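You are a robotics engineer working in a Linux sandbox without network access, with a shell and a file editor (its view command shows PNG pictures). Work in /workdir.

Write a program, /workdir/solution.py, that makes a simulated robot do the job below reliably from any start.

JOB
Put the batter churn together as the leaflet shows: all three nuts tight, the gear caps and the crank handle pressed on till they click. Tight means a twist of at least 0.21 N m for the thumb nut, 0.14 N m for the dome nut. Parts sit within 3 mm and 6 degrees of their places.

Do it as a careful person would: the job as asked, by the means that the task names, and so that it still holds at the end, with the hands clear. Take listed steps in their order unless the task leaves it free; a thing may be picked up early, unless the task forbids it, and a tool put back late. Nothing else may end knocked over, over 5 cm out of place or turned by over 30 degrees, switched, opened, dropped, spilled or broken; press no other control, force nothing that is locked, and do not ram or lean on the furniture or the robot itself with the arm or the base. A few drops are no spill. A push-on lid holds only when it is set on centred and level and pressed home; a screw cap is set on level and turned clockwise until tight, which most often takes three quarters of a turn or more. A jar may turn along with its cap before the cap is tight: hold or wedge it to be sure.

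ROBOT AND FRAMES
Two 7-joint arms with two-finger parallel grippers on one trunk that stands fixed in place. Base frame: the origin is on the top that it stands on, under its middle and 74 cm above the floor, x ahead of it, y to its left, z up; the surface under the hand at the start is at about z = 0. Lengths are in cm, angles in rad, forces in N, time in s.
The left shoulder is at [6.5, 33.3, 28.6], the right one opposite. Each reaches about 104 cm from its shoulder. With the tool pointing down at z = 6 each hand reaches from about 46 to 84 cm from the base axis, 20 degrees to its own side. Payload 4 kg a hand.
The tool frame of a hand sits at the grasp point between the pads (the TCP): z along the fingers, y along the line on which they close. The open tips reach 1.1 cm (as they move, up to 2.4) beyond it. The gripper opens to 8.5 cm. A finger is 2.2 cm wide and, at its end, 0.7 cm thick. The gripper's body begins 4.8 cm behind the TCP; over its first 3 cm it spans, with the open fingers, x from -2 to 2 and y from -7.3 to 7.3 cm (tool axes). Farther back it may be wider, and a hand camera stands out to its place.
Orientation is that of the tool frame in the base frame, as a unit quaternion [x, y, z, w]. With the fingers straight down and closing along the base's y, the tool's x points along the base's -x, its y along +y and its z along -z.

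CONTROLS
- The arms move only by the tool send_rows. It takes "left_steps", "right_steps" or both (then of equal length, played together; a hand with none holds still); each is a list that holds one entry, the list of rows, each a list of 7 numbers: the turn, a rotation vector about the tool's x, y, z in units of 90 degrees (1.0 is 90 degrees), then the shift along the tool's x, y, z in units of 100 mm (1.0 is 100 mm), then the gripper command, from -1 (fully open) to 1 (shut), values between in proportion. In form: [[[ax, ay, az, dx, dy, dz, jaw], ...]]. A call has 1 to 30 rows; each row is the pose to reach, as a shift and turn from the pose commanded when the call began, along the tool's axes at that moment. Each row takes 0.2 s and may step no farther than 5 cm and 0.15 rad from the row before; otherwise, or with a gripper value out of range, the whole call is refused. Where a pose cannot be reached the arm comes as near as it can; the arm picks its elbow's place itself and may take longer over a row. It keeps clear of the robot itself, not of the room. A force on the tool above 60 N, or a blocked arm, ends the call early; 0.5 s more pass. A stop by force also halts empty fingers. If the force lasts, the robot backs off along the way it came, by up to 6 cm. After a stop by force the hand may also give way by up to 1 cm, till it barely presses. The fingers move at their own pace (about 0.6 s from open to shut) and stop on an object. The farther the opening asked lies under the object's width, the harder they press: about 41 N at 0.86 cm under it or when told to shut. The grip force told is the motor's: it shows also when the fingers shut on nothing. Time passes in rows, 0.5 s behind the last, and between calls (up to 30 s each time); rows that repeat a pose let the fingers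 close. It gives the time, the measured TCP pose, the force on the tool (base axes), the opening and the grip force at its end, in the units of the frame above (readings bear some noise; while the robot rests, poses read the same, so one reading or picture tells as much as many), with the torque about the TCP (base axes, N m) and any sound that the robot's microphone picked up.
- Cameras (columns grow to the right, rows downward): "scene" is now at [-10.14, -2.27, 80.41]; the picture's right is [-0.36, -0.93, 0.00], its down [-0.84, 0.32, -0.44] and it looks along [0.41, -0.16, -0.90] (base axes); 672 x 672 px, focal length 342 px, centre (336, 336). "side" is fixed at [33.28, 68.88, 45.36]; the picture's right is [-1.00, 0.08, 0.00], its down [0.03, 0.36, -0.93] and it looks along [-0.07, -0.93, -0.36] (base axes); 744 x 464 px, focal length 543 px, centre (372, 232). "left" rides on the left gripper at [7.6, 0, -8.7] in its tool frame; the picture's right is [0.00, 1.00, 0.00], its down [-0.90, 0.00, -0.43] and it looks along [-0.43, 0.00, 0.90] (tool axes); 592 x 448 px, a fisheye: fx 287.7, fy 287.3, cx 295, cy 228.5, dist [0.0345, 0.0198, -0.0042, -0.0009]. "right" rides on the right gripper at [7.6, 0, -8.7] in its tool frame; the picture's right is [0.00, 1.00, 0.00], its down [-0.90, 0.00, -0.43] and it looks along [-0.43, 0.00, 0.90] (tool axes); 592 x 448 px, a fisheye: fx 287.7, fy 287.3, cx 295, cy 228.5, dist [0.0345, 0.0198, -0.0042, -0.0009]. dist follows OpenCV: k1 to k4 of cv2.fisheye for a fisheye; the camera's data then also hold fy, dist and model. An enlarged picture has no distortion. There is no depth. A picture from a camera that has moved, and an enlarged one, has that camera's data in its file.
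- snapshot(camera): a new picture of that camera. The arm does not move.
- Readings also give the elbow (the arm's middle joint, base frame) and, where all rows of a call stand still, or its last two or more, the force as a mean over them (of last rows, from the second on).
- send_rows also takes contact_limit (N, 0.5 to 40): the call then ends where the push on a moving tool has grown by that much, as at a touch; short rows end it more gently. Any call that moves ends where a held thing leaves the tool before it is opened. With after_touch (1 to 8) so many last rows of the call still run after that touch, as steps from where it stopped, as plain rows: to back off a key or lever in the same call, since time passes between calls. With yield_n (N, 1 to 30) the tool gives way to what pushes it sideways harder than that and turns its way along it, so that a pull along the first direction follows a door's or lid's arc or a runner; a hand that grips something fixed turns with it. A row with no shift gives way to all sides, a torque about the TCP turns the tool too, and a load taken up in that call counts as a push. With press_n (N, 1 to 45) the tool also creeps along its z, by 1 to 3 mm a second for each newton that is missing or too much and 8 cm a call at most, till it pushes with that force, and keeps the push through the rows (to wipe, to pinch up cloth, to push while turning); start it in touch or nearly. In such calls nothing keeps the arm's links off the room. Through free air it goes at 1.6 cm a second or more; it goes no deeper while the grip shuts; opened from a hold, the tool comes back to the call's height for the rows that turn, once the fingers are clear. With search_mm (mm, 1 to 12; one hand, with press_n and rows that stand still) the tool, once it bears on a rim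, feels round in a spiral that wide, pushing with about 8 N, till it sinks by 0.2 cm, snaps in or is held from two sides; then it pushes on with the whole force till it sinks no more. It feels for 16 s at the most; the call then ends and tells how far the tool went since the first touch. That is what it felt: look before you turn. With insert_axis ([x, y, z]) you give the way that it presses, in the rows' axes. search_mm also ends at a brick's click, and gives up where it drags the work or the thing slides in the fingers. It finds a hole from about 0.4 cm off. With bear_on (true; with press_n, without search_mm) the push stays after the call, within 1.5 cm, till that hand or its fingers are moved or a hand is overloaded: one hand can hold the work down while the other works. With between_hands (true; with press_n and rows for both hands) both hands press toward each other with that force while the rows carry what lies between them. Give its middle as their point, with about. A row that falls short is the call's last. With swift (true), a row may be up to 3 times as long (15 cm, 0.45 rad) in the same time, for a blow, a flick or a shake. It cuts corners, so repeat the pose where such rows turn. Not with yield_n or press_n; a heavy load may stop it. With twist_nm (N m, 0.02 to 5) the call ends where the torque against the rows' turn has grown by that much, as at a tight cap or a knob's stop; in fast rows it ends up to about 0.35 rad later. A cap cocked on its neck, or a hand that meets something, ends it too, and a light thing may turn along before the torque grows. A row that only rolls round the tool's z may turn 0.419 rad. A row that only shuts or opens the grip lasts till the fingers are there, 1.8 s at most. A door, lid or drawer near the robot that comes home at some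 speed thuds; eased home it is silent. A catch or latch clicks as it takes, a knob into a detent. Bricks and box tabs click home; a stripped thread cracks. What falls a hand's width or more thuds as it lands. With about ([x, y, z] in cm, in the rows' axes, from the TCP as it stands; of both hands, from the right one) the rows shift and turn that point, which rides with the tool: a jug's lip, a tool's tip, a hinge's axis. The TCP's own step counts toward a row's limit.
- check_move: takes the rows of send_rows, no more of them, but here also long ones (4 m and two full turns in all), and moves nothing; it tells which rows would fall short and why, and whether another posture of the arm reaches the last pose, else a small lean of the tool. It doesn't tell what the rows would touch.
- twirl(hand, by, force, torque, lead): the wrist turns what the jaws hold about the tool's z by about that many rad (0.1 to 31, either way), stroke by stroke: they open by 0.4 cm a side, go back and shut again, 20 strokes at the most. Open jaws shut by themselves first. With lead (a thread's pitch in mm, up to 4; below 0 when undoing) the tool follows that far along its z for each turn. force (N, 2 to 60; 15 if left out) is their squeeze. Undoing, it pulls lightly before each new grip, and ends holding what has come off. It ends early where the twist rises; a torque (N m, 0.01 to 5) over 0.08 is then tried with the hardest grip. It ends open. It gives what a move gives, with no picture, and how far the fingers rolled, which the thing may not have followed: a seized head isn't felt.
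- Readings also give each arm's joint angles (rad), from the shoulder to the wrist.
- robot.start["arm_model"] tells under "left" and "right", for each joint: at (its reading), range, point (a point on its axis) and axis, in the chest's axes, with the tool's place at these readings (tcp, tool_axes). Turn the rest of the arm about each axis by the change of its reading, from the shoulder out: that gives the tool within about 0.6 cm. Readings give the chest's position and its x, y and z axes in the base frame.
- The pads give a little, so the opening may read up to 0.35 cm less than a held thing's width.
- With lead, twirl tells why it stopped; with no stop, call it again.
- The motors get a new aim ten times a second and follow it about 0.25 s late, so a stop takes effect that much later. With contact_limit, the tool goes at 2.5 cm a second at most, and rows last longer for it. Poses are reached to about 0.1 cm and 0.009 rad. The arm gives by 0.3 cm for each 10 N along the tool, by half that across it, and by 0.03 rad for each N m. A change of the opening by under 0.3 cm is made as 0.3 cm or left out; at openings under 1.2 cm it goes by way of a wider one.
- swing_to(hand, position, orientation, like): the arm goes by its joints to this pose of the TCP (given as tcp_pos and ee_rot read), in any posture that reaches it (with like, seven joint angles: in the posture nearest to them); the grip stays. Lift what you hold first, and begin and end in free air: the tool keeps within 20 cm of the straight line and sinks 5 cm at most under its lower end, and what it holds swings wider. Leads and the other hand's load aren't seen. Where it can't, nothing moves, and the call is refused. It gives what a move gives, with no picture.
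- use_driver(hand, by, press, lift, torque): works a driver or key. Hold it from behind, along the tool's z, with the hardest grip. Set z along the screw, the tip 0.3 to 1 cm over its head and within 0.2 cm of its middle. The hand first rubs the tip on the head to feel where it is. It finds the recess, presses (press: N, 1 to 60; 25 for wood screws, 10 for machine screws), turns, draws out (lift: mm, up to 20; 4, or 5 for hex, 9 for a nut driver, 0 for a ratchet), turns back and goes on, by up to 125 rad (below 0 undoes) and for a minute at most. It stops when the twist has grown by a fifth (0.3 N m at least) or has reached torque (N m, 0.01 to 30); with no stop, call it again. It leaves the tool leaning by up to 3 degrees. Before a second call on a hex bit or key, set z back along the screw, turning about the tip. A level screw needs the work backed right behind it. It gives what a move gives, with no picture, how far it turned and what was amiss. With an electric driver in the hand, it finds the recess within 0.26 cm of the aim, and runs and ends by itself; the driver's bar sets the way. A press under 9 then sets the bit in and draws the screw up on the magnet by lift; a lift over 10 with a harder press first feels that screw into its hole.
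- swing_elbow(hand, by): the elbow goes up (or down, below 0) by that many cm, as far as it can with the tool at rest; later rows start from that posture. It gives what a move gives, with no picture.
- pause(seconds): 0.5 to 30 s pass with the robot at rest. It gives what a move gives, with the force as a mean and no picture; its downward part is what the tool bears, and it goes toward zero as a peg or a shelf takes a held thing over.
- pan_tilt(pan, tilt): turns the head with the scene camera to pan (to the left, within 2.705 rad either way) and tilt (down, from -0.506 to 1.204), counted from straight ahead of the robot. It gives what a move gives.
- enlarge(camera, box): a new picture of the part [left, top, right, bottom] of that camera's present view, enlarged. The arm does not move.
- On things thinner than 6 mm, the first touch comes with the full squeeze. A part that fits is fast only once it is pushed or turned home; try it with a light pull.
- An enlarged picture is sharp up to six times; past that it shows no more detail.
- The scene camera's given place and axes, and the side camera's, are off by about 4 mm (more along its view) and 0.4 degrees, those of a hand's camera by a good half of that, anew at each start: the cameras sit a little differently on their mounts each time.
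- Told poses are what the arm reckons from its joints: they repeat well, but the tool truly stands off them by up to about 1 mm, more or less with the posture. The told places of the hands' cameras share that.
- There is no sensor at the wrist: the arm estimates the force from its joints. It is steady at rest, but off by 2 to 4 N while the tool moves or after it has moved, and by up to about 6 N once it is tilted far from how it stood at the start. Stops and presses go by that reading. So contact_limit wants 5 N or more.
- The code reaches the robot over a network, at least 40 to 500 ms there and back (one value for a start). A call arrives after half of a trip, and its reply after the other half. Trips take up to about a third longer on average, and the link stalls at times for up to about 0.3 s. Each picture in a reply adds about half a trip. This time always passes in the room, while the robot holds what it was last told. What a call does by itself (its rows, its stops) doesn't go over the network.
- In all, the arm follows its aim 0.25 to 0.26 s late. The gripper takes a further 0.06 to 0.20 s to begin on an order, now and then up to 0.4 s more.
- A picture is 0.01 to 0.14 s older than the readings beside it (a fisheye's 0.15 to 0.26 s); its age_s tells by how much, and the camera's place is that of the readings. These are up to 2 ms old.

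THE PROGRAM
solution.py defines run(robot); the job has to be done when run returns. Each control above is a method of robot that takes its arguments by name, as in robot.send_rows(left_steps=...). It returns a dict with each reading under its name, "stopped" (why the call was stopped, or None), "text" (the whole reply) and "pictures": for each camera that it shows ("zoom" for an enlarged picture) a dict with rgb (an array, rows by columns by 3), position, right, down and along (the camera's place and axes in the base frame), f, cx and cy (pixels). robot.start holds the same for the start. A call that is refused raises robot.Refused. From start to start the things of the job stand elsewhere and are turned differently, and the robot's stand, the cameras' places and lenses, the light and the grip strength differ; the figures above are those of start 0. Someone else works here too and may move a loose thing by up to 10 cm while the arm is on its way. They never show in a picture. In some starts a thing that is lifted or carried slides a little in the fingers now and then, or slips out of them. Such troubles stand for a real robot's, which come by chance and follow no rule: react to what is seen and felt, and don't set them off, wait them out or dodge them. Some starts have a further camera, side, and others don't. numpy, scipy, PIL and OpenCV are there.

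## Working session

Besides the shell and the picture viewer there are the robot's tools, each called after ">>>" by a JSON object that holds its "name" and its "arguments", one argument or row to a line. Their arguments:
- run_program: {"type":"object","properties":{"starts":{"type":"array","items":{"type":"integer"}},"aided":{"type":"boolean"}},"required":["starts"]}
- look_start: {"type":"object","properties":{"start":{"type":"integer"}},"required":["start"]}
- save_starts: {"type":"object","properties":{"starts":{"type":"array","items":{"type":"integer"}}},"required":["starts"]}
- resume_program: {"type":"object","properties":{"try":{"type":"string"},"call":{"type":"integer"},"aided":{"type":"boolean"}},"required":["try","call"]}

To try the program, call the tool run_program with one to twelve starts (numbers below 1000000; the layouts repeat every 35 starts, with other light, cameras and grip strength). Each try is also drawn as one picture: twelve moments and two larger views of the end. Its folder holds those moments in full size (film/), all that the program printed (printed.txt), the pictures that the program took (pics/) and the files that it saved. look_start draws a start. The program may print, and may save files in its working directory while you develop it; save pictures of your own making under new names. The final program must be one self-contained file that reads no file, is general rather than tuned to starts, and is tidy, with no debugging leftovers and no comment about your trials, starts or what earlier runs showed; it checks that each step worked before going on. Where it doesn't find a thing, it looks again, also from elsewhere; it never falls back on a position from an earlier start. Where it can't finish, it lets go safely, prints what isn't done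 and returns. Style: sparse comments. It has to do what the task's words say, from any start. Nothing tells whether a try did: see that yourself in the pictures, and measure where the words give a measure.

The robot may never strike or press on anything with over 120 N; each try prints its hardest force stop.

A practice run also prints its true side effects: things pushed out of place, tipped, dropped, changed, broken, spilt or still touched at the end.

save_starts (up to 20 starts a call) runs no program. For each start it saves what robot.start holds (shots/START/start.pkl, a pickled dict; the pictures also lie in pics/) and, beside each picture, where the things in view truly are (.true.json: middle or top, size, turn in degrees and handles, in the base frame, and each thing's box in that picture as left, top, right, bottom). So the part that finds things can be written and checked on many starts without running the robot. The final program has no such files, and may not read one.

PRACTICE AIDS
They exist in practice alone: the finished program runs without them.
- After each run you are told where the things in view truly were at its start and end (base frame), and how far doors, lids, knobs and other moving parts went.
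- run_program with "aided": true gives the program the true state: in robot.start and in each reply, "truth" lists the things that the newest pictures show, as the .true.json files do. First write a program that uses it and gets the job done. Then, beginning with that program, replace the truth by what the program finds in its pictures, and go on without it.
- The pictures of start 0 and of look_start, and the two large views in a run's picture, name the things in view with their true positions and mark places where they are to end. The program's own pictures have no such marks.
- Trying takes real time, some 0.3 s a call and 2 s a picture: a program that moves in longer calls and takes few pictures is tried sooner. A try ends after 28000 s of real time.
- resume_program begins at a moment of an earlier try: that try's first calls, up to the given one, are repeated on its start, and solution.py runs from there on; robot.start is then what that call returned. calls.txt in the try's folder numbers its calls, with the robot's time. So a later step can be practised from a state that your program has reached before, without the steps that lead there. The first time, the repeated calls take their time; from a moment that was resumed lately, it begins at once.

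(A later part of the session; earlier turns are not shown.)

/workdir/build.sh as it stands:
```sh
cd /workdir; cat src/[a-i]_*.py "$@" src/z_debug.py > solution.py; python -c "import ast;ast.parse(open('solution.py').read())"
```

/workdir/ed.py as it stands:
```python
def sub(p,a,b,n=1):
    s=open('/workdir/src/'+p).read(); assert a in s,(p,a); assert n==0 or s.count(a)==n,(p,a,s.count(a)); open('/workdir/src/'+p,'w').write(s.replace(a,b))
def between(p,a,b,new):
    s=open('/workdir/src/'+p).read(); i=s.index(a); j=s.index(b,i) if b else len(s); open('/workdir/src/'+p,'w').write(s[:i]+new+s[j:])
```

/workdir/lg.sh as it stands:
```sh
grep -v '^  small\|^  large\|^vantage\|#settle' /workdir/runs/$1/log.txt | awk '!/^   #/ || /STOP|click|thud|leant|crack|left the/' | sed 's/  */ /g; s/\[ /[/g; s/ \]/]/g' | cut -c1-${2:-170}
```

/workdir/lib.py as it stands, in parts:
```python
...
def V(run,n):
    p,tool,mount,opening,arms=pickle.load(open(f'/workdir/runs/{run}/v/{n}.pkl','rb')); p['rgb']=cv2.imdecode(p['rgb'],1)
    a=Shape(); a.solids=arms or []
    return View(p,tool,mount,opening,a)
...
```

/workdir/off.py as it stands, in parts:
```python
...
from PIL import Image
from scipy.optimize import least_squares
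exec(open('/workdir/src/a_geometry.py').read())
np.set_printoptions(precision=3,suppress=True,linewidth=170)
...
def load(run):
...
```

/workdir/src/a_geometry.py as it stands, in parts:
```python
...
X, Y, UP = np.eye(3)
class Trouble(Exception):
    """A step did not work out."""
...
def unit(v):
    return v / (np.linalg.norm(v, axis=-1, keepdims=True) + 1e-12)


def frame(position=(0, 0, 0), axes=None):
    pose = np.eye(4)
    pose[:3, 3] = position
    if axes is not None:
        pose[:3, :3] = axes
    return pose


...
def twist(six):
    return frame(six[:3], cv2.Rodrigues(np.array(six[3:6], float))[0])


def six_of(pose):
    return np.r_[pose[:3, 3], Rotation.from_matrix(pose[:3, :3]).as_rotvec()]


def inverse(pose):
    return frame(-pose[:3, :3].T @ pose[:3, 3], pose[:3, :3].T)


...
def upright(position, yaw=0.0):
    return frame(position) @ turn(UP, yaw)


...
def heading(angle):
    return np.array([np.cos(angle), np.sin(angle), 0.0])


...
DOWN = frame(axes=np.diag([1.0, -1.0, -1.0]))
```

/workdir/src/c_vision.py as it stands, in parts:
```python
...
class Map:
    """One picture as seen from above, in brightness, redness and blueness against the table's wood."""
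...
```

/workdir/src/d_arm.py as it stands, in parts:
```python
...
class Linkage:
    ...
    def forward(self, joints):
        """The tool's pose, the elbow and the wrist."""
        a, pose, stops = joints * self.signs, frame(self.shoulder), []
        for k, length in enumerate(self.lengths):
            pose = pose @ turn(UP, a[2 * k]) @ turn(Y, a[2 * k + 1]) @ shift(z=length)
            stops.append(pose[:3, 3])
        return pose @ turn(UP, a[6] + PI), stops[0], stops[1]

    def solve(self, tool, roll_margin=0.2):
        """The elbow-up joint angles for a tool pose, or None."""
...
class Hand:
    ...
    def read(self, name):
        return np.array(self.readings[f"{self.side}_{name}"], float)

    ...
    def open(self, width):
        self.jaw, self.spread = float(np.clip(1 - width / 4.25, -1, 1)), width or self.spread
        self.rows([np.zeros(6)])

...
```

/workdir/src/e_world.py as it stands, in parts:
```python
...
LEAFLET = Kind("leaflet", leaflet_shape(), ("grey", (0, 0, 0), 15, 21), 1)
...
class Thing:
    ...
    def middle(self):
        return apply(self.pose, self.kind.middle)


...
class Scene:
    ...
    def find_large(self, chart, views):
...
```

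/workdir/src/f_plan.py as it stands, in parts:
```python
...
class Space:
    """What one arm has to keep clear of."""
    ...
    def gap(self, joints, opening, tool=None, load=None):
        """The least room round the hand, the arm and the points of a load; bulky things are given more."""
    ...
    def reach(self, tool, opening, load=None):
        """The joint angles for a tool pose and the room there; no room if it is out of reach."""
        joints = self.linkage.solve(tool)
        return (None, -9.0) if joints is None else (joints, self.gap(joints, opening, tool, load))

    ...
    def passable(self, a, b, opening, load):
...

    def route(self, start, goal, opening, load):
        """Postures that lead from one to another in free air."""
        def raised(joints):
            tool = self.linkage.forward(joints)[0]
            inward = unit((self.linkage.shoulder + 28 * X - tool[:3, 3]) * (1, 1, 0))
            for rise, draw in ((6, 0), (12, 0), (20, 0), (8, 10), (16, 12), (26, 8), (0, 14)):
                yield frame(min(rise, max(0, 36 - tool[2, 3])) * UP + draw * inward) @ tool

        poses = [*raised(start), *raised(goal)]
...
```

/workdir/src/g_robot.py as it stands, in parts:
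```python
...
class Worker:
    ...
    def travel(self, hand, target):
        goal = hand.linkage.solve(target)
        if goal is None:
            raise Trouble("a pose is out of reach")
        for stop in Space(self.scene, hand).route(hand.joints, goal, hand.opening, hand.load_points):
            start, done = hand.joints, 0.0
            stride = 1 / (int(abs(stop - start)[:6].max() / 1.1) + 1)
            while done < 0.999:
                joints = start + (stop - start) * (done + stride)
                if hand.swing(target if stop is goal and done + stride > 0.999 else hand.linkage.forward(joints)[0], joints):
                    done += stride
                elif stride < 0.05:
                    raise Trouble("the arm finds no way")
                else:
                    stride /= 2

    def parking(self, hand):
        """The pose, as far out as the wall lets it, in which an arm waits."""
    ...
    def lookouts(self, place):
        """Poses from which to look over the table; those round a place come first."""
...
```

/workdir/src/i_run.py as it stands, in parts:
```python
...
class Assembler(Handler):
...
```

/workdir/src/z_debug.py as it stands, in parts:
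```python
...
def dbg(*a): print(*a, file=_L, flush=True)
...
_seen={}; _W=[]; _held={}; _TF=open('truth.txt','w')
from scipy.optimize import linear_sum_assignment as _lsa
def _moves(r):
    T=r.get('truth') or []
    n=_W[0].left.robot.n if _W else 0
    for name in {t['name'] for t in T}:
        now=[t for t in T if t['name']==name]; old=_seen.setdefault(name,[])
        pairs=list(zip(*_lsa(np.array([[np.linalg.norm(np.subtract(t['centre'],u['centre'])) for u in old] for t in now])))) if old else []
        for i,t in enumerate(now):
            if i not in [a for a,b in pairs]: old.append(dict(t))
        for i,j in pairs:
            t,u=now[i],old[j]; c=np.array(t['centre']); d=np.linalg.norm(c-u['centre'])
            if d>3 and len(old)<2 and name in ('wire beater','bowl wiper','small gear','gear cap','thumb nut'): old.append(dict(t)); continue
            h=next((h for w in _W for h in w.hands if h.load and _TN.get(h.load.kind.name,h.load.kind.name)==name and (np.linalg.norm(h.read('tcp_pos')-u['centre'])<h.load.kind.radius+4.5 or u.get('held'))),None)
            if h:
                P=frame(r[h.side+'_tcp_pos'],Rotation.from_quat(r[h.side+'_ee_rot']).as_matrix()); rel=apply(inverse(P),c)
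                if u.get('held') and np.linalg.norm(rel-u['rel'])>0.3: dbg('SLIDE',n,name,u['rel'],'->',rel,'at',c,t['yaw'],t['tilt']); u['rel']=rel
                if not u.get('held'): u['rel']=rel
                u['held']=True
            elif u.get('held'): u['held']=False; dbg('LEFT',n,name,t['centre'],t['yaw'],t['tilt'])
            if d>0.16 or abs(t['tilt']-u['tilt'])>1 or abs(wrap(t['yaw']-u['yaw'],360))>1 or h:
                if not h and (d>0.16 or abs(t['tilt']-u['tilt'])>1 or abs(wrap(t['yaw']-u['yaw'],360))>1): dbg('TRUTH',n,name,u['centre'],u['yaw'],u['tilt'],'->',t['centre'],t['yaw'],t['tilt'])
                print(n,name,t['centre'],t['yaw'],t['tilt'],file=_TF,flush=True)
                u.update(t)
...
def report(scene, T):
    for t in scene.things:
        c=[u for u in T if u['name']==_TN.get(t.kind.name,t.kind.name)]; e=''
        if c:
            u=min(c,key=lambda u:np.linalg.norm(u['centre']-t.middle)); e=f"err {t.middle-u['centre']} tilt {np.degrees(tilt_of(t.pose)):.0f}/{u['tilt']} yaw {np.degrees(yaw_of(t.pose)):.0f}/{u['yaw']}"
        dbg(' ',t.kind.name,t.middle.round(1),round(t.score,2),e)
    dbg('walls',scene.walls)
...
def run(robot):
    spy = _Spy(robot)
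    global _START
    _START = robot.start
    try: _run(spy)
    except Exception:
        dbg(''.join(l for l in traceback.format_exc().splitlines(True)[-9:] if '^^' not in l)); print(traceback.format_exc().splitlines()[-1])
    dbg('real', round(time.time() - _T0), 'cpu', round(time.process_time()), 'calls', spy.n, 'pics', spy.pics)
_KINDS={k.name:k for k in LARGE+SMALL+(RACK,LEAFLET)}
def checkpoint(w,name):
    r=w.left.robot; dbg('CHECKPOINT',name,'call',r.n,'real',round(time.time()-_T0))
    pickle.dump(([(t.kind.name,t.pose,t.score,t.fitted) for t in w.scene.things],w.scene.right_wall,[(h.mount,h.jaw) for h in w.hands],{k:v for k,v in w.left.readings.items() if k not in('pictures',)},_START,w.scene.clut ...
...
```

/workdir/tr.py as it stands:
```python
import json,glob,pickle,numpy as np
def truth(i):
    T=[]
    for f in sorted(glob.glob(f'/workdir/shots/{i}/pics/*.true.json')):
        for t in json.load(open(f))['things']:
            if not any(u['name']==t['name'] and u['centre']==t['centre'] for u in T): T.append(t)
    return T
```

>>> {"name": "run_program", "arguments": {
  "starts": [0,1,2,4,5,6,7,8],
  "aided": true
}}

```text
start 0: the program ran to its end; ended at 224 s after 108 calls; force stops 0; side effects: mx bowl is still touched; picture: runs/021_start0/film.png
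truly, at the start (base frame, cm): churn foot middle [26.6, -16.4, 6.3], turned 82.0 degrees; steel mixing bowl middle [46.1, 12.8, 3.8], turned -68.0 degrees; churn bridge middle [18.4, 11.5, 4.1], turned -150.0 degrees; wire beater middle [44.0, -14.0, 1.8], turned 98.0 degrees; bowl wiper middle [44.5, -54.1, 5.3], turned -88.0 degrees; small gear middle [26.2, -43.6, 1.3], turned -105.0 degrees; wire beater middle [43.2, -28.0, 1.8], turned 133.0 degrees; bowl wiper middle [44.7, -59.6, 5.3], turned -88.0 degrees; small gear middle [24.7, -49.0, 1.3], turned -105.0 degrees; large gear middle [31.3, -56.8, 2.7], turned -105.0 degrees; crank arm middle [26.8, -64.9, 1.7], turned -105.0 degrees; gear cap middle [31.3, -44.9, 1.1], turned -105.0 degrees; thumb nut middle [23.3, -54.4, 1.0], turned -105.0 degrees; gear cap middle [30.0, -49.8, 1.1], turned -105.0 degrees; thumb nut middle [21.8, -60.0, 1.0], turned -105.0 degrees; crank handle middle [20.4, -65.5, 2.2], turned -105.0 degrees
truly, at the end (base frame, cm): churn foot middle [26.6, -16.4, 6.3], turned 82.0 degrees; steel mixing bowl middle [46.1, 12.8, 8.3], turned -67.0 degrees; churn bridge middle [18.4, 11.5, 4.1], turned -150.0 degrees; wire beater middle [44.0, -14.0, 1.8], turned 98.0 degrees; bowl wiper middle [44.5, -54.1, 5.3], turned -88.0 degrees; small gear middle [26.2, -43.6, 1.3], turned -105.0 degrees; wire beater middle [43.2, -28.0, 1.8], turned 133.0 degrees; bowl wiper middle [44.7, -59.6, 5.3], turned -88.0 degrees; small gear middle [24.7, -49.0, 1.3], turned -105.0 degrees; large gear middle [31.3, -56.8, 2.7], turned -105.0 degrees; crank arm middle [26.8, -64.9, 1.7], turned -105.0 degrees; gear cap middle [31.3, -44.9, 1.1], turned -105.0 degrees; thumb nut middle [23.3, -54.4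, 1.0], turned -105.0 degrees; gear cap middle [30.0, -49.8, 1.1], turned -105.0 degrees; thumb nut middle [21.8, -60.0, 1.0], turned -105.0 degrees; crank handle middle [20.4, -65.5, 2.2], turned -105.0 degrees
KeyError: 'left_tcp_pos'

start 1: the program ran to its end; ended at 229 s after 112 calls; force stops 0; side effects: mx bowl is still touched; picture: runs/021_start1/film.png
truly, at the start (base frame, cm): churn foot middle [20.9, 15.5, 6.3], turned 88.0 degrees; steel mixing bowl middle [37.0, 41.3, 3.8], turned -93.0 degrees; churn bridge middle [12.3, 46.0, 4.0], turned -170.0 degrees; wire beater middle [39.5, 14.4, 1.8], turned 67.0 degrees; bowl wiper middle [41.9, -19.8, 5.3], turned -93.0 degrees; small gear middle [22.9, -9.0, 1.3], turned -89.0 degrees; wire beater middle [41.8, 3.1, 1.8], turned 105.0 degrees; bowl wiper middle [41.6, -25.3, 5.3], turned -93.0 degrees; small gear middle [23.0, -14.6, 1.3], turned -89.0 degrees; large gear middle [31.4, -20.4, 2.7], turned -89.0 degrees; crank arm middle [29.2, -29.4, 1.7], turned -89.0 degrees; gear cap middle [28.2, -9.0, 1.1], turned -89.0 degrees; thumb nut middle [23.1, -20.2, 1.0], turned -89.0 degrees; gear cap middle [28.3, -14.0, 1.1], turned -89.0 degrees; thumb nut middle [23.1, -26.0, 1.0], turned -89.0 degrees; crank handle middle [23.2, -31.6, 2.2], turned -89.0 degrees
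truly, at the end (base frame, cm): churn foot middle [20.9, 15.5, 6.3], turned 88.0 degrees; steel mixing bowl middle [34.2, 36.1, 7.0], turned -91.0 degrees; churn bridge middle [12.3, 46.0, 4.0], turned -170.0 degrees; wire beater middle [39.5, 14.4, 1.8], turned 67.0 degrees; bowl wiper middle [41.9, -19.8, 5.3], turned -93.0 degrees; small gear middle [22.9, -9.0, 1.3], turned -89.0 degrees; wire beater middle [41.8, 3.1, 1.8], turned 105.0 degrees; bowl wiper middle [41.6, -25.3, 5.3], turned -93.0 degrees; small gear middle [23.0, -14.6, 1.3], turned -89.0 degrees; large gear middle [31.4, -20.4, 2.7], turned -89.0 degrees; crank arm middle [29.2, -29.4, 1.7], turned -89.0 degrees; gear cap middle [28.2, -9.0, 1.1], turned -89.0 degrees; thumb nut middle [23.1, -20.2, 1.0], turned -89.0 degrees; gear cap middle [28.3, -14.0, 1.1], turned -89.0 degrees; thumb nut middle [23.1, -26.0, 1.0], turned -89.0 degrees; crank handle middle [23.2, -31.6, 2.2], turned -89.0 degrees
Trouble: the bowl is not where it was
KeyError: 'right_tcp_pos'

start 2: the program ran to its end; ended at 167 s after 93 calls; force stops 0; side effects: mx bowl is still touched; picture: runs/021_start2/film.png
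truly, at the start (base frame, cm): churn foot middle [29.5, 14.5, 6.3], turned 12.0 degrees; steel mixing bowl middle [41.5, 36.8, 3.8], turned -99.0 degrees; churn bridge middle [18.0, 40.5, 4.7], turned -77.0 degrees; wire beater middle [52.3, -16.8, 1.6], turned 145.0 degrees; bowl wiper middle [46.0, -28.2, 5.3], turned -77.0 degrees; small gear middle [24.4, -1.4, 1.3], turned -96.0 degrees; wire beater middle [46.7, -4.7, 1.8], turned -110.0 degrees; bowl wiper middle [47.2, -33.5, 5.3], turned -77.0 degrees; small gear middle [23.8, -6.9, 1.3], turned -96.0 degrees; large gear middle [31.4, -13.7, 2.7], turned -96.0 degrees; crank arm middle [28.2, -22.3, 1.7], turned -96.0 degrees; gear cap middle [29.7, -1.9, 1.1], turned -96.0 degrees; thumb nut middle [23.2, -12.5, 1.0], turned -96.0 degrees; gear cap middle [29.1, -6.9, 1.1], turned -96.0 degrees; thumb nut middle [22.6, -18.3, 1.0], turned -96.0 degrees; crank handle middle [22.0, -23.8, 2.2], turned -96.0 degrees
truly, at the end (base frame, cm): churn foot middle [29.5, 14.5, 6.3], turned 12.0 degrees; steel mixing bowl middle [41.4, 36.7, 8.3], turned -100.0 degrees; churn bridge middle [18.0, 40.5, 4.7], turned -77.0 degrees; wire beater middle [52.3, -16.8, 1.6], turned 145.0 degrees; bowl wiper middle [46.0, -28.2, 5.3], turned -77.0 degrees; small gear middle [24.4, -1.4, 1.3], turned -96.0 degrees; wire beater middle [46.7, -4.7, 1.8], turned -110.0 degrees; bowl wiper middle [47.2, -33.5, 5.3], turned -77.0 degrees; small gear middle [23.8, -6.9, 1.3], turned -96.0 degrees; large gear middle [31.4, -13.7, 2.7], turned -96.0 degrees; crank arm middle [28.2, -22.3, 1.7], turned -96.0 degrees; gear cap middle [29.7, -1.9, 1.1], turned -96.0 degrees; thumb nut middle [23.2, -12.5, 1.0], turned -96.0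 degrees; gear cap middle [29.1, -6.9, 1.1], turned -96.0 degrees; thumb nut middle [22.6, -18.3, 1.0], turned -96.0 degrees; crank handle middle [22.0, -23.8, 2.2], turned -96.0 degrees
KeyError: 'left_tcp_pos'

start 4: the program ran to its end; ended at 171 s after 93 calls; force stops 0; side effects: mx bowl is still touched; picture: runs/021_start4/film.png
truly, at the start (base frame, cm): churn foot middle [26.5, 6.7, 6.3], turned 11.0 degrees; steel mixing bowl middle [44.6, 44.7, 3.8], turned -69.0 degrees; churn bridge middle [21.1, 33.0, 3.7], turned 88.0 degrees; wire beater middle [48.1, 22.8, 1.8], turned 127.0 degrees; bowl wiper middle [45.3, -29.3, 5.3], turned -90.0 degrees; small gear middle [24.7, -13.0, 1.3], turned -102.0 degrees; wire beater middle [59.9, -21.6, 1.6], turned 161.0 degrees; bowl wiper middle [45.3, -34.8, 5.3], turned -90.0 degrees; small gear middle [23.5, -18.4, 1.3], turned -102.0 degrees; large gear middle [30.5, -25.9, 2.7], turned -102.0 degrees; crank arm middle [26.4, -34.2, 1.7], turned -102.0 degrees; gear cap middle [29.9, -14.0, 1.1], turned -102.0 degrees; thumb nut middle [22.4, -23.9, 1.0], turned -102.0 degrees; gear cap middle [28.8, -18.9, 1.1], turned -102.0 degrees; thumb nut middle [21.2, -29.6, 1.0], turned -102.0 degrees; crank handle middle [20.1, -35.1, 2.2], turned -102.0 degrees
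truly, at the end (base frame, cm): churn foot middle [26.5, 6.7, 6.3], turned 11.0 degrees; steel mixing bowl middle [44.5, 44.6, 8.2], turned -70.0 degrees; churn bridge middle [21.1, 33.0, 3.7], turned 88.0 degrees; wire beater middle [48.1, 22.8, 1.8], turned 127.0 degrees; bowl wiper middle [45.3, -29.3, 5.3], turned -90.0 degrees; small gear middle [24.7, -13.0, 1.3], turned -102.0 degrees; wire beater middle [59.9, -21.6, 1.6], turned 161.0 degrees; bowl wiper middle [45.3, -34.8, 5.3], turned -90.0 degrees; small gear middle [23.5, -18.4, 1.3], turned -102.0 degrees; large gear middle [30.5, -25.9, 2.7], turned -102.0 degrees; crank arm middle [26.4, -34.2, 1.7], turned -102.0 degrees; gear cap middle [29.9, -14.0, 1.1], turned -102.0 degrees; thumb nut middle [22.4, -23.9, 1.0], turned -102.0 degrees; gear cap middle [28.8, -18.9, 1.1], turned -102.0 degrees; thumb nut middle [21.2, -29.6, 1.0], turned -102.0 degrees; crank handle middle [20.1, -35.1, 2.2], turned -102.0 degrees
KeyError: 'left_tcp_pos'

start 5: the program ran to its end; ended at 266 s after 129 calls; force stops 0; side effects: mx bowl is still touched; picture: runs/021_start5/film.png
truly, at the start (base frame, cm): churn foot middle [26.7, -17.1, 6.3], turned 115.0 degrees; steel mixing bowl middle [42.2, 17.9, 3.8], turned 44.0 degrees; churn bridge middle [16.3, 17.2, 5.0], turned -95.0 degrees; wire beater middle [56.3, -55.2, 1.6], turned -161.0 degrees; bowl wiper middle [42.0, -54.7, 5.3], turned -93.0 degrees; small gear middle [22.8, -38.0, 1.3], turned -87.0 degrees; wire beater middle [2.5, -61.8, 1.6], turned -161.0 degrees; bowl wiper middle [41.7, -60.2, 5.3], turned -93.0 degrees; small gear middle [23.1, -43.6, 1.3], turned -87.0 degrees; large gear middle [31.6, -49.1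, 2.7], turned -87.0 degrees; crank arm middle [29.8, -58.1, 1.7], turned -87.0 degrees; gear cap middle [28.1, -37.8, 1.1], turned -87.0 degrees; thumb nut middle [23.3, -49.2, 1.0], turned -87.0 degrees; gear cap middle [28.3, -42.8, 1.1], turned -87.0 degrees; thumb nut middle [23.6, -55.0, 1.0], turned -87.0 degrees; crank handle middle [23.9, -60.6, 2.2], turned -87.0 degrees
truly, at the end (base frame, cm): churn foot middle [26.7, -17.1, 6.3], turned 115.0 degrees; steel mixing bowl middle [42.3, 17.9, 8.2], turned 45.0 degrees; churn bridge middle [16.3, 17.2, 5.0], turned -95.0 degrees; wire beater middle [56.3, -55.2, 1.6], turned -161.0 degrees; bowl wiper middle [42.0, -54.7, 5.3], turned -93.0 degrees; small gear middle [22.8, -38.0, 1.3], turned -87.0 degrees; wire beater middle [2.5, -61.8, 1.6], turned -161.0 degrees; bowl wiper middle [41.7, -60.2, 5.3], turned -93.0 degrees; small gear middle [23.1, -43.6, 1.3], turned -87.0 degrees; large gear middle [31.6, -49.1, 2.7], turned -87.0 degrees; crank arm middle [29.8, -58.1, 1.7], turned -87.0 degrees; gear cap middle [28.1, -37.8, 1.1], turned -87.0 degrees; thumb nut middle [23.3, -49.2, 1.0], turned -87.0 degrees; gear cap middle [28.3, -42.8, 1.1], turned -87.0 degrees; thumb nut middle [23.6, -55.0, 1.0], turned -87.0 degrees; crank handle middle [23.9, -60.6, 2.2], turned -87.0 degrees
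KeyError: 'left_tcp_pos'

start 6: the program ran to its end; ended at 213 s after 100 calls; force stops 0; side effects: mx bowl is still touched; picture: runs/021_start6/film.png
truly, at the start (base frame, cm): churn foot middle [32.7, 2.0, 6.3], turned -15.0 degrees; steel mixing bowl middle [49.2, 32.1, 3.8], turned 66.0 degrees; churn bridge middle [23.7, 27.5, 5.3], turned -111.0 degrees; wire beater middle [8.9, -18.4, 1.6], turned 64.0 degrees; bowl wiper middle [40.3, -28.0, 5.3], turned -80.0 degrees; small gear middle [19.5, -16.8, 1.3], turned -97.0 degrees; wire beater middle [56.2, -27.2, 1.6], turned -40.0 degrees; bowl wiper middle [41.3, -33.4, 5.3], turned -80.0 degrees; small gear middle [18.8, -22.3, 1.3], turned -97.0 degrees; large gear middle [26.3, -29.2, 2.7], turned -97.0 degrees; crank arm middle [22.9, -37.8, 1.7], turned -97.0 degrees; gear cap middle [24.8, -17.5, 1.1], turned -97.0 degrees; thumb nut middle [18.1, -27.9, 1.0], turned -97.0 degrees; gear cap middle [24.2, -22.4, 1.1], turned -97.0 degrees; thumb nut middle [17.4, -33.6, 1.0], turned -97.0 degrees; crank handle middle [16.7, -39.2, 2.2], turned -97.0 degrees
truly, at the end (base frame, cm): churn foot middle [32.7, 2.0, 6.3], turned -15.0 degrees; steel mixing bowl middle [49.5, 32.2, 8.3], turned 67.0 degrees; churn bridge middle [23.7, 27.5, 5.3], turned -111.0 degrees; wire beater middle [8.9, -18.4, 1.6], turned 64.0 degrees; bowl wiper middle [40.3, -28.0, 5.3], turned -80.0 degrees; small gear middle [19.5, -16.8, 1.3], turned -97.0 degrees; wire beater middle [56.2, -27.2, 1.6], turned -40.0 degrees; bowl wiper middle [41.3, -33.4, 5.3], turned -80.0 degrees; small gear middle [18.8, -22.3, 1.3], turned -97.0 degrees; large gear middle [26.3, -29.2, 2.7], turned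 -97.0 degrees; crank arm middle [22.9, -37.8, 1.7], turned -97.0 degrees; gear cap middle [24.8, -17.5, 1.1], turned -97.0 degrees; thumb nut middle [18.1, -27.9, 1.0], turned -97.0 degrees; gear cap middle [24.2, -22.4, 1.1], turned -97.0 degrees; thumb nut middle [17.4, -33.6, 1.0], turned -97.0 degrees; crank handle middle [16.7, -39.2, 2.2], turned -97.0 degrees
KeyError: 'left_tcp_pos'

start 7: the program ran to its end; ended at 188 s after 98 calls; force stops 0; side effects: mx bowl is still touched; picture: runs/021_start7/film.png
truly, at the start (base frame, cm): churn foot middle [30.0, 4.5, 6.3], turned -6.0 degrees; steel mixing bowl middle [39.6, 40.1, 3.8], turned -114.0 degrees; churn bridge middle [20.1, 43.8, 5.3], turned 91.0 degrees; wire beater middle [47.5, -7.8, 4.2], turned -167.0 degrees; bowl wiper middle [46.4, -25.6, 5.3], turned -90.0 degrees; small gear middle [27.6, -10.0, 1.3], turned -90.0 degrees; wire beater middle [42.4, -40.9, 1.6], turned -79.0 degrees; bowl wiper middle [46.4, -31.1, 5.3], turned -90.0 degrees; small gear middle [27.6, -15.6, 1.3], turned -90.0 degrees; large gear middle [35.9, -21.5, 2.7], turned -90.0 degrees; crank arm middle [33.6, -30.4, 1.7], turned -90.0 degrees; gear cap middle [32.9, -10.0, 1.1], turned -90.0 degrees; thumb nut middle [27.6, -21.2, 1.0], turned -90.0 degrees; gear cap middle [32.9, -15.0, 1.1], turned -90.0 degrees; thumb nut middle [27.6, -27.0, 1.0], turned -90.0 degrees; crank handle middle [27.6, -32.6, 2.2], turned -90.0 degrees
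truly, at the end (base frame, cm): churn foot middle [30.0, 4.5, 6.3], turned -6.0 degrees; steel mixing bowl middle [39.8, 40.4, 8.2], turned -112.0 degrees; churn bridge middle [20.1, 43.8, 5.3], turned 91.0 degrees; wire beater middle [47.5, -7.8, 4.2], turned -167.0 degrees; bowl wiper middle [46.4, -25.6, 5.3], turned -90.0 degrees; small gear middle [27.6, -10.0, 1.3], turned -90.0 degrees; wire beater middle [42.4, -40.9, 1.6], turned -79.0 degrees; bowl wiper middle [46.4, -31.1, 5.3], turned -90.0 degrees; small gear middle [27.6, -15.6, 1.3], turned -90.0 degrees; large gear middle [35.9, -21.5, 2.7], turned -90.0 degrees; crank arm middle [33.6, -30.4, 1.7], turned -90.0 degrees; gear cap middle [32.9, -10.0, 1.1], turned -90.0 degrees; thumb nut middle [27.6, -21.2, 1.0], turned -90.0 degrees; gear cap middle [32.9, -15.0, 1.1], turned -90.0 degrees; thumb nut middle [27.6, -27.0, 1.0], turned -90.0 degrees; crank handle middle [27.6, -32.6, 2.2], turned -90.0 degrees
KeyError: 'left_tcp_pos'

start 8: the program ran to its end; ended at 303 s after 142 calls; force stops 0; side effects: none; picture: runs/021_start8/film.png
truly, at the start (base frame, cm): churn foot middle [27.1, 14.3, 6.3], turned -96.0 degrees; steel mixing bowl middle [41.3, 45.6, 3.8], turned 86.0 degrees; churn bridge middle [16.9, 53.7, 5.3], turned -79.0 degrees; wire beater middle [41.4, -39.3, 1.6], turned -134.0 degrees; bowl wiper middle [41.9, -18.6, 5.3], turned -87.0 degrees; small gear middle [22.6, -5.0, 1.3], turned -90.0 degrees; wire beater middle [55.1, -19.4, 1.6], turned -10.0 degrees; bowl wiper middle [42.2, -24.1, 5.3], turned -87.0 degrees; small gear middle [22.6, -10.6, 1.3], turned -90.0 degrees; large gear middle [30.9, -16.5, 2.7], turned -90.0 degrees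; crank arm middle [28.6, -25.4, 1.7], turned -90.0 degrees; gear cap middle [27.9, -5.0, 1.1], turned -90.0 degrees; thumb nut middle [22.6, -16.2, 1.0], turned -90.0 degrees; gear cap middle [27.9, -10.0, 1.1], turned -90.0 degrees; thumb nut middle [22.6, -22.0, 1.0], turned -90.0 degrees; crank handle middle [22.6, -27.6, 2.2], turned -90.0 degrees
truly, at the end (base frame, cm): churn foot middle [27.1, 14.3, 6.3], turned -96.0 degrees; steel mixing bowl middle [41.3, 45.6, 3.8], turned 86.0 degrees; churn bridge middle [16.9, 53.7, 5.3], turned -79.0 degrees; wire beater middle [41.4, -39.3, 1.6], turned -134.0 degrees; bowl wiper middle [41.9, -18.6, 5.3], turned -87.0 degrees; small gear middle [22.6, -5.0, 1.3], turned -90.0 degrees; wire beater middle [55.1, -19.4, 1.6], turned -10.0 degrees; bowl wiper middle [42.2, -24.1, 5.3], turned -87.0 degrees; small gear middle [22.6, -10.6, 1.3], turned -90.0 degrees; large gear middle [30.9, -16.5, 2.7], turned -90.0 degrees; crank arm middle [28.6, -25.4, 1.7], turned -90.0 degrees; gear cap middle [27.9, -5.0, 1.1], turned -90.0 degrees; thumb nut middle [22.6, -16.2, 1.0], turned -90.0 degrees; gear cap middle [27.9, -10.0, 1.1], turned -90.0 degrees; thumb nut middle [22.6, -22.0, 1.0], turned -90.0 degrees; crank handle middle [22.6, -27.6, 2.2], turned -90.0 degrees
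Trouble: there is no free way for the arm
Trouble: there is no free way for the arm
Trouble: there is no free way for the arm
Trouble: there is no free way for the arm
Trouble: there is no free way for the arm
Trouble: there is no free way for the arm
Trouble: there is no free way for the arm
Stopped, as it went wrong 7 times. Not done: foot, bowl, bridge, thumb nuts, wipers, beaters, small gears, gear caps, large gear, crank arm, dome nut, crank handle.
```

```bash
cd /workdir; python - <<'E'
from ed import *
sub('z_debug.py',"P=frame(r[h.side+'_tcp_pos'],Rotation.from_quat(r[h.side+'_ee_rot']).as_matrix());","P=frame(r[h.side+'_tcp_pos'],Rotation.from_quat(r[h.side+'_ee_rot']).as_matrix()) if h.side+'_tcp_pos' in r else h.pose;")
sub('z_debug.py',"def _moves(r):\n","def _moves(r):\n    try: _moves_(r)\n    except Exception as e: dbg('HARNESS',repr(e))\ndef _moves_(r):\n")
sub('z_debug.py',"    dbg('real',","    for w in _W: checkpoint(w,'end')\n    dbg('real',")
sub('z_debug.py',"    r=w.left.robot; dbg('CHECKPOINT'","    if name=='calib' and _seen: report(w.scene,[u for v in _seen.values() for u in v])\n    r=w.left.robot; dbg('CHECKPOINT'")
sub('z_debug.py',"        dbg(' ',t.kind.name,t.middle.round(1),round(t.score,2),e)","        dbg(' R' if not c or np.linalg.norm(t.middle-u['centre'])<1.2 or t.kind is LEAFLET else 'TRUTH-MISS',t.kind.name,t.middle.round(1),round(t.score,2),e)")
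E
sed -i "s/grep -v '^  small/grep -v '^ R \\\\|^  small/" lg.sh; sh lg.sh 021_start1 | tail -22 | head -14; grep -v '^  small' runs/021_start8/log.txt | cut -c1-120 | grep -v '^   #.*pause' | awk '/TROUBLE/{n++} n<2' | tail -22; grep '^vantage' runs/021_start[56]/log.txt | cut -c1-130
```

```text
calib right [0.11 -0.11 -0.23] [1.74 2.41 -3.95] foot [21.06 15.5 -0.] med 0.49 q 0.77
calib left [0.03 0.07 0.57] [2.41 -5.35 0.1] foot [20.9 15.55 0.] med 0.59 q 0.73
CHECKPOINT calib call 84 real 288
===== bowl left 0.46 lean 0.12 [37.11 41.5 3.81]
far bowl 51 0.62 144 [-0.19 -0.19 -0.04 0. 0. 0.07]
TRUTH 89 steel mixing bowl [37.0, 41.3, 3.8] -93.0 0 -> [34.2, 35.9, 3.8] -93.0 0
near 52 0.34 259 0.12 [36.94 41.3 -0.05] tilt 0.002
TROUBLE the bowl is not where it was
===== bowl right 0.57 lean 0.12 [34.19 35.94 3.75]
far bowl 54 0.64 144 [0.11 -0.04 -0. 0. 0. 0.1]
near 55 0.67 267 0.76 [34.3 35.93 0.03] tilt 0.003
TRUTH 109 steel mixing bowl [34.2, 35.9, 3.8] -93.0 0 -> [34.2, 36.2, 3.8] -91.0 0
grip 0.32
 picture = self.robot.snapshot(camera=self.side)["pictures"][self.side]
  large tray [ 27.3 -16. ] 0.62 116
  large tray [46.2 78.5] 0.45 87
  large tray [41.7 46.1] 0.11 132
  large bridge [16.5 55.1] 0.68 254
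  large bowl [42.6 47.9] 0.63 144
  large bowl [28.2 -8.8] 0.38 93
  large bowl [52.5 78.5] 0.12 64
vantage 1 missing ['wiper', 'crank arm', 'thumb nut', 'small gear', 'crank handle', 'beater'] doubtful ['thumb nut']
   #11 t34 l swing   [30.99, 9.97, 34.0] F [-0.9, 0.9, -0.1] w 8.51 0.1   
vantage 2 missing ['beater'] doubtful ['wiper']
   #23 t57 l swing   [34.48, 40.21, 34.35] F [-1.4, 0.7, 0.8] w 8.51 0.0   
   #24 t60 l swing   [15.01, 56.29, 35.02] F [-0.4, 1.1, 0.9] w 8.51 0.0   
TROUBLE there is no free way for the arm
   #25 t62 r send_ 1r j-1.00  [31.98, -35.29, 32.09] F [1.0, 0.7, 0.0] w 8.51 0.1   
   #26 t64 r send_ 10r j-1.00 {'contact_limit': 15} [31.94, -35.27, 36.55] F [1.2, -0.4, -0.7] w 8.51 0.1   
   #27 t67 l swing   [26.42, 46.41, 34.52] F [-1.1, -0.3, 0.2] w 8.51 0.0   
   #28 t70 l swing   [29.96, 32.02, 34.02] F [-1.1, 1.6, 0.2] w 8.51 0.0   
vantage 1 missing ['beater'] doubtful ['wiper']
   #35 t82 l swing   [30.93, 9.97, 33.98] F [-0.4, 0.9, -0.2] w 8.51 0.0   
vantage 2 missing ['beater'] doubtful []
   #43 t100 l swing   [34.5, 40.18, 34.29] F [-1.0, -0.1, 0.6] w 8.51 0.1   
   #44 t103 l swing   [15.05, 56.3, 35.02] F [-0.7, 0.8, 0.6] w 8.51 0.0   
runs/021_start5/log.txt:vantage 1 missing ['tray', 'wiper', 'crank arm', 'thumb nut', 'large gear', 'small gear', 'crank handle', 
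runs/021_start5/log.txt:vantage 2 missing ['wiper', 'crank arm', 'thumb nut', 'large gear', 'small gear', 'crank handle', 'beater'
runs/021_start5/log.txt:vantage 3 missing ['thumb nut', 'small gear', 'beater'] doubtful ['wiper', 'wiper']
runs/021_start5/log.txt:vantage 4 missing ['small gear', 'beater'] doubtful ['wiper']
runs/021_start5/log.txt:vantage 5 missing [] doubtful ['beater']
runs/021_start6/log.txt:vantage 1 missing ['wiper', 'crank arm', 'thumb nut', 'large gear', 'small gear', 'crank handle', 'gear ca
runs/021_start6/log.txt:vantage 2 missing ['wiper', 'crank handle', 'beater'] doubtful []
runs/021_start6/log.txt:vantage 3 missing [] doubtful []
```

```bash
cd /workdir; cat > o3.py <<'E'
exec(open('lib.py').read())
class R: Refused=Exception
r=R(); r.start=pickle.load(open('shots/8/start.pkl','rb'))
w=Assembler(r); sc=w.scene
run='021_start8'
vs=[V(run,n) for n in range(2,25)]
views=[v for v in vs if v.bend is not None]
for k,v in enumerate(views[:2]): sc.find_large(Map(v),views[:k+1])
print(sc.walls,sc.right_wall,[t.kind.name for t in sc.things])
h=w.right; print(h.pose[:3,3],h.joints)
w.left.readings['left_joint angles']=w.left.linkage.solve(w.parking(w.left))
j=h.linkage.solve(frame((31.98,-35.29,32.09),h.pose[:3,:3])); print(j)
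sp=Space(sc,h); print(sp.gap(j,8.5))
for hand,pose in w.lookouts(None):
    if hand is h:
        g=h.linkage.solve(pose); print(pose[:3,3],g,sp.gap(g,8.5),end=' ')
        try: print(len(sp.route(j,g,8.5,None)))
        except Trouble as e: print(e)
print(w.parking(h)[:3,3], sp.reach(w.parking(h),8.5))
E
python o3.py; grep -v '^  small\|^  large' runs/021_start8/log.txt | cut -c1-120 | head -5
```

```text
(np.float64(68.74444832019674), np.float64(-43.90000000000042)) -43.90000000000042 ['leaflet', 'foot', 'tray', 'bridge', 'bowl']
[ 41.35 -35.25  32.07] [ 0.36  0.11  0.48  1.71 -0.05  1.33 -3.  ]
None
   #1 t2 l send_ 9r j-1.00  [31.9, 5.03, 28.13] F [-1.4, 1.3, 0.6] w 8.51 0.2   
   #2 t4 r send_ 4r j-1.00  [31.96, -35.31, 32.09] F [0.6, 0.7, 0.2] w 8.51 0.1   
   #3 t13 l swing   [30.03, 31.95, 33.99] F [-1.0, 1.0, 0.6] w 8.51 0.1   
vantage 1 missing ['wiper', 'crank arm', 'thumb nut', 'small gear', 'crank handle', 'beater'] doubtful ['thumb nut']
   #11 t34 l swing   [30.99, 9.97, 34.0] F [-0.9, 0.9, -0.1] w 8.51 0.1   Traceback (most recent call last):
  File "/workdir/o3.py", line 13, in <module>
    sp=Space(sc,h); print(sp.gap(j,8.5))
                          ~~~~~~^^^^^^^
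  File "/workdir/src/f_plan.py", line 44, in gap
    links = self.linkage.links(joints)
  File "/workdir/src/d_arm.py", line 62, in links
    tool, elbow, wrist = self.forward(joints)
                         ~~~~~~~~~~~~^^^^^^^^
  File "/workdir/src/d_arm.py", line 33, in forward
    a, pose, stops = joints * self.signs, frame(self.shoulder), []
                     ~~~~~~~^~~~~~~~~~~~
TypeError: unsupported operand type(s) for *: 'NoneType' and 'float'
```

```bash
cd /workdir; python - <<'E'
from ed import *
between('f_plan.py','    def route(self','',"""    def waypoints(self, start, goal, dice):
        \"\"\"Poses over both ends of a way and high over the table; with dice, random ones as well.\"\"\"
        base = self.linkage.shoulder * (1, 1, 0)
        for joints in (start, goal):
            tool = self.linkage.forward(joints)[0]
            inward = unit((0.8 * base + 28 * X - tool[:3, 3]) * (1, 1, 0))
            for rise, draw in ((6, 0), (12, 0), (20, 0), (8, 10), (16, 12), (26, 8), (0, 14)):
                yield frame(min(rise, max(0, 36 - tool[2, 3])) * UP + draw * inward) @ tool
            for _ in range(25 if dice else 0):
                offset = dice.uniform((-14, -14, -2), (14, 14, 14))
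                yield frame(offset) @ tool @ twist(np.r_[0, 0, 0, dice.normal(0, (0.15, 0.15, 0.5))])
        for angle, radius, z in itertools.product((-0.9, -0.45, 0, 0.45, 0.9), (26, 36), (30, 38)):
            yaw = angle - (start[6] + goal[6]) / 2 * self.linkage.signs[6]
            yield upright(base + radius * heading(angle) + z * UP, yaw) @ DOWN

    def route(self, start, goal, opening, load, dice):
        \"\"\"Postures that lead from one to another in free air.\"\"\"
        for poses in (self.waypoints(start, goal, None), self.waypoints(start, goal, dice)):
            nodes = [start, goal] + [joints for joints, gap in (self.reach(pose, opening, load) for pose in poses) if gap > 1.8]
            cost = np.array([[np.linalg.norm(a - b) + 0.3 for b in nodes] for a in nodes])
            checked = set()
            for _ in range(200):
                before = dijkstra(cost, indices=1, return_predecessors=True)[1]
                if before[0] < 0:
                    break
                path = [0]
                while path[-1] != 1:
                    path.append(before[path[-1]])
                for i, j in zip(path, path[1:]):
                    if (i, j) not in checked and not self.passable(nodes[i], nodes[j], opening, load):
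                        cost[i, j] = cost[j, i] = np.inf
                        break
                    checked.add((i, j))
                else:
                    return [nodes[k] for k in path[1:]]
        raise Trouble("there is no free way for the arm")
""")
sub('g_robot.py','hand.opening, hand.load_points):\n            start, done','hand.opening, hand.load_points, self.dice):\n            start, done')
E
python - <<'E'
import re
s=open('/workdir/o3.py').read()
s=s.replace("j=h.linkage.solve(frame((31.98,-35.29,32.09),h.pose[:3,:3])); print(j)","from scipy.optimize import least_squares\nT=frame((31.98,-35.29,32.09),h.pose[:3,:3]); j=least_squares(lambda q:np.r_[six_of(inverse(T)@h.linkage.forward(q)[0])*(1,1,1,20,20,20),0.1*(q-h.joints)],h.joints).x; print(j,h.linkage.forward(j)[1:])").replace("8.5,None)))","8.5,None,w.dice)))")
open('/workdir/o3.py','w').write(s)
E
time python o3.py
```

```text
(np.float64(68.74444832019674), np.float64(-43.90000000000042)) -43.90000000000042 ['leaflet', 'foot', 'tray', 'bridge', 'bowl']
[ 41.35 -35.25  32.07] [ 0.36  0.11  0.48  1.71 -0.05  1.33 -3.  ]
[ 0.38 -0.12  0.41  1.92  0.05  1.33 -3.12] (array([  1.36, -34.84,  70.39]), array([ 31.92, -35.29,  63.04]))
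0.5833585168969748
[ 30. -30.  34.] [ 0.18 -0.35 -0.    2.05  0.05  1.19 -0.19] 1.473858647583431 3
[ 30. -29.  34.] [-0.15 -0.19 -0.    1.95 -0.25  1.38  1.6 ] 1.3542533384946862 2
[ 44. -30.  34.] [ 0.15  0.   -0.    1.78  0.09  1.12 -0.38] 2.5385571232142308 2
[ 30. -14.  34.] [ 0.44  0.05 -0.    1.74 -0.23  1.46  2.  ] 3.2703096509731484 2
[ 31. -33.  35.] (array([-0.  , -0.15, -0.  ,  1.85, -0.  ,  1.43,  0.  ]), np.float64(2.8775000000003983))
real	0m7.381s
user	0m9.846s
sys	0m0.475s
```

```bash
cd /workdir; sh build.sh
```

```text
(no output)
```

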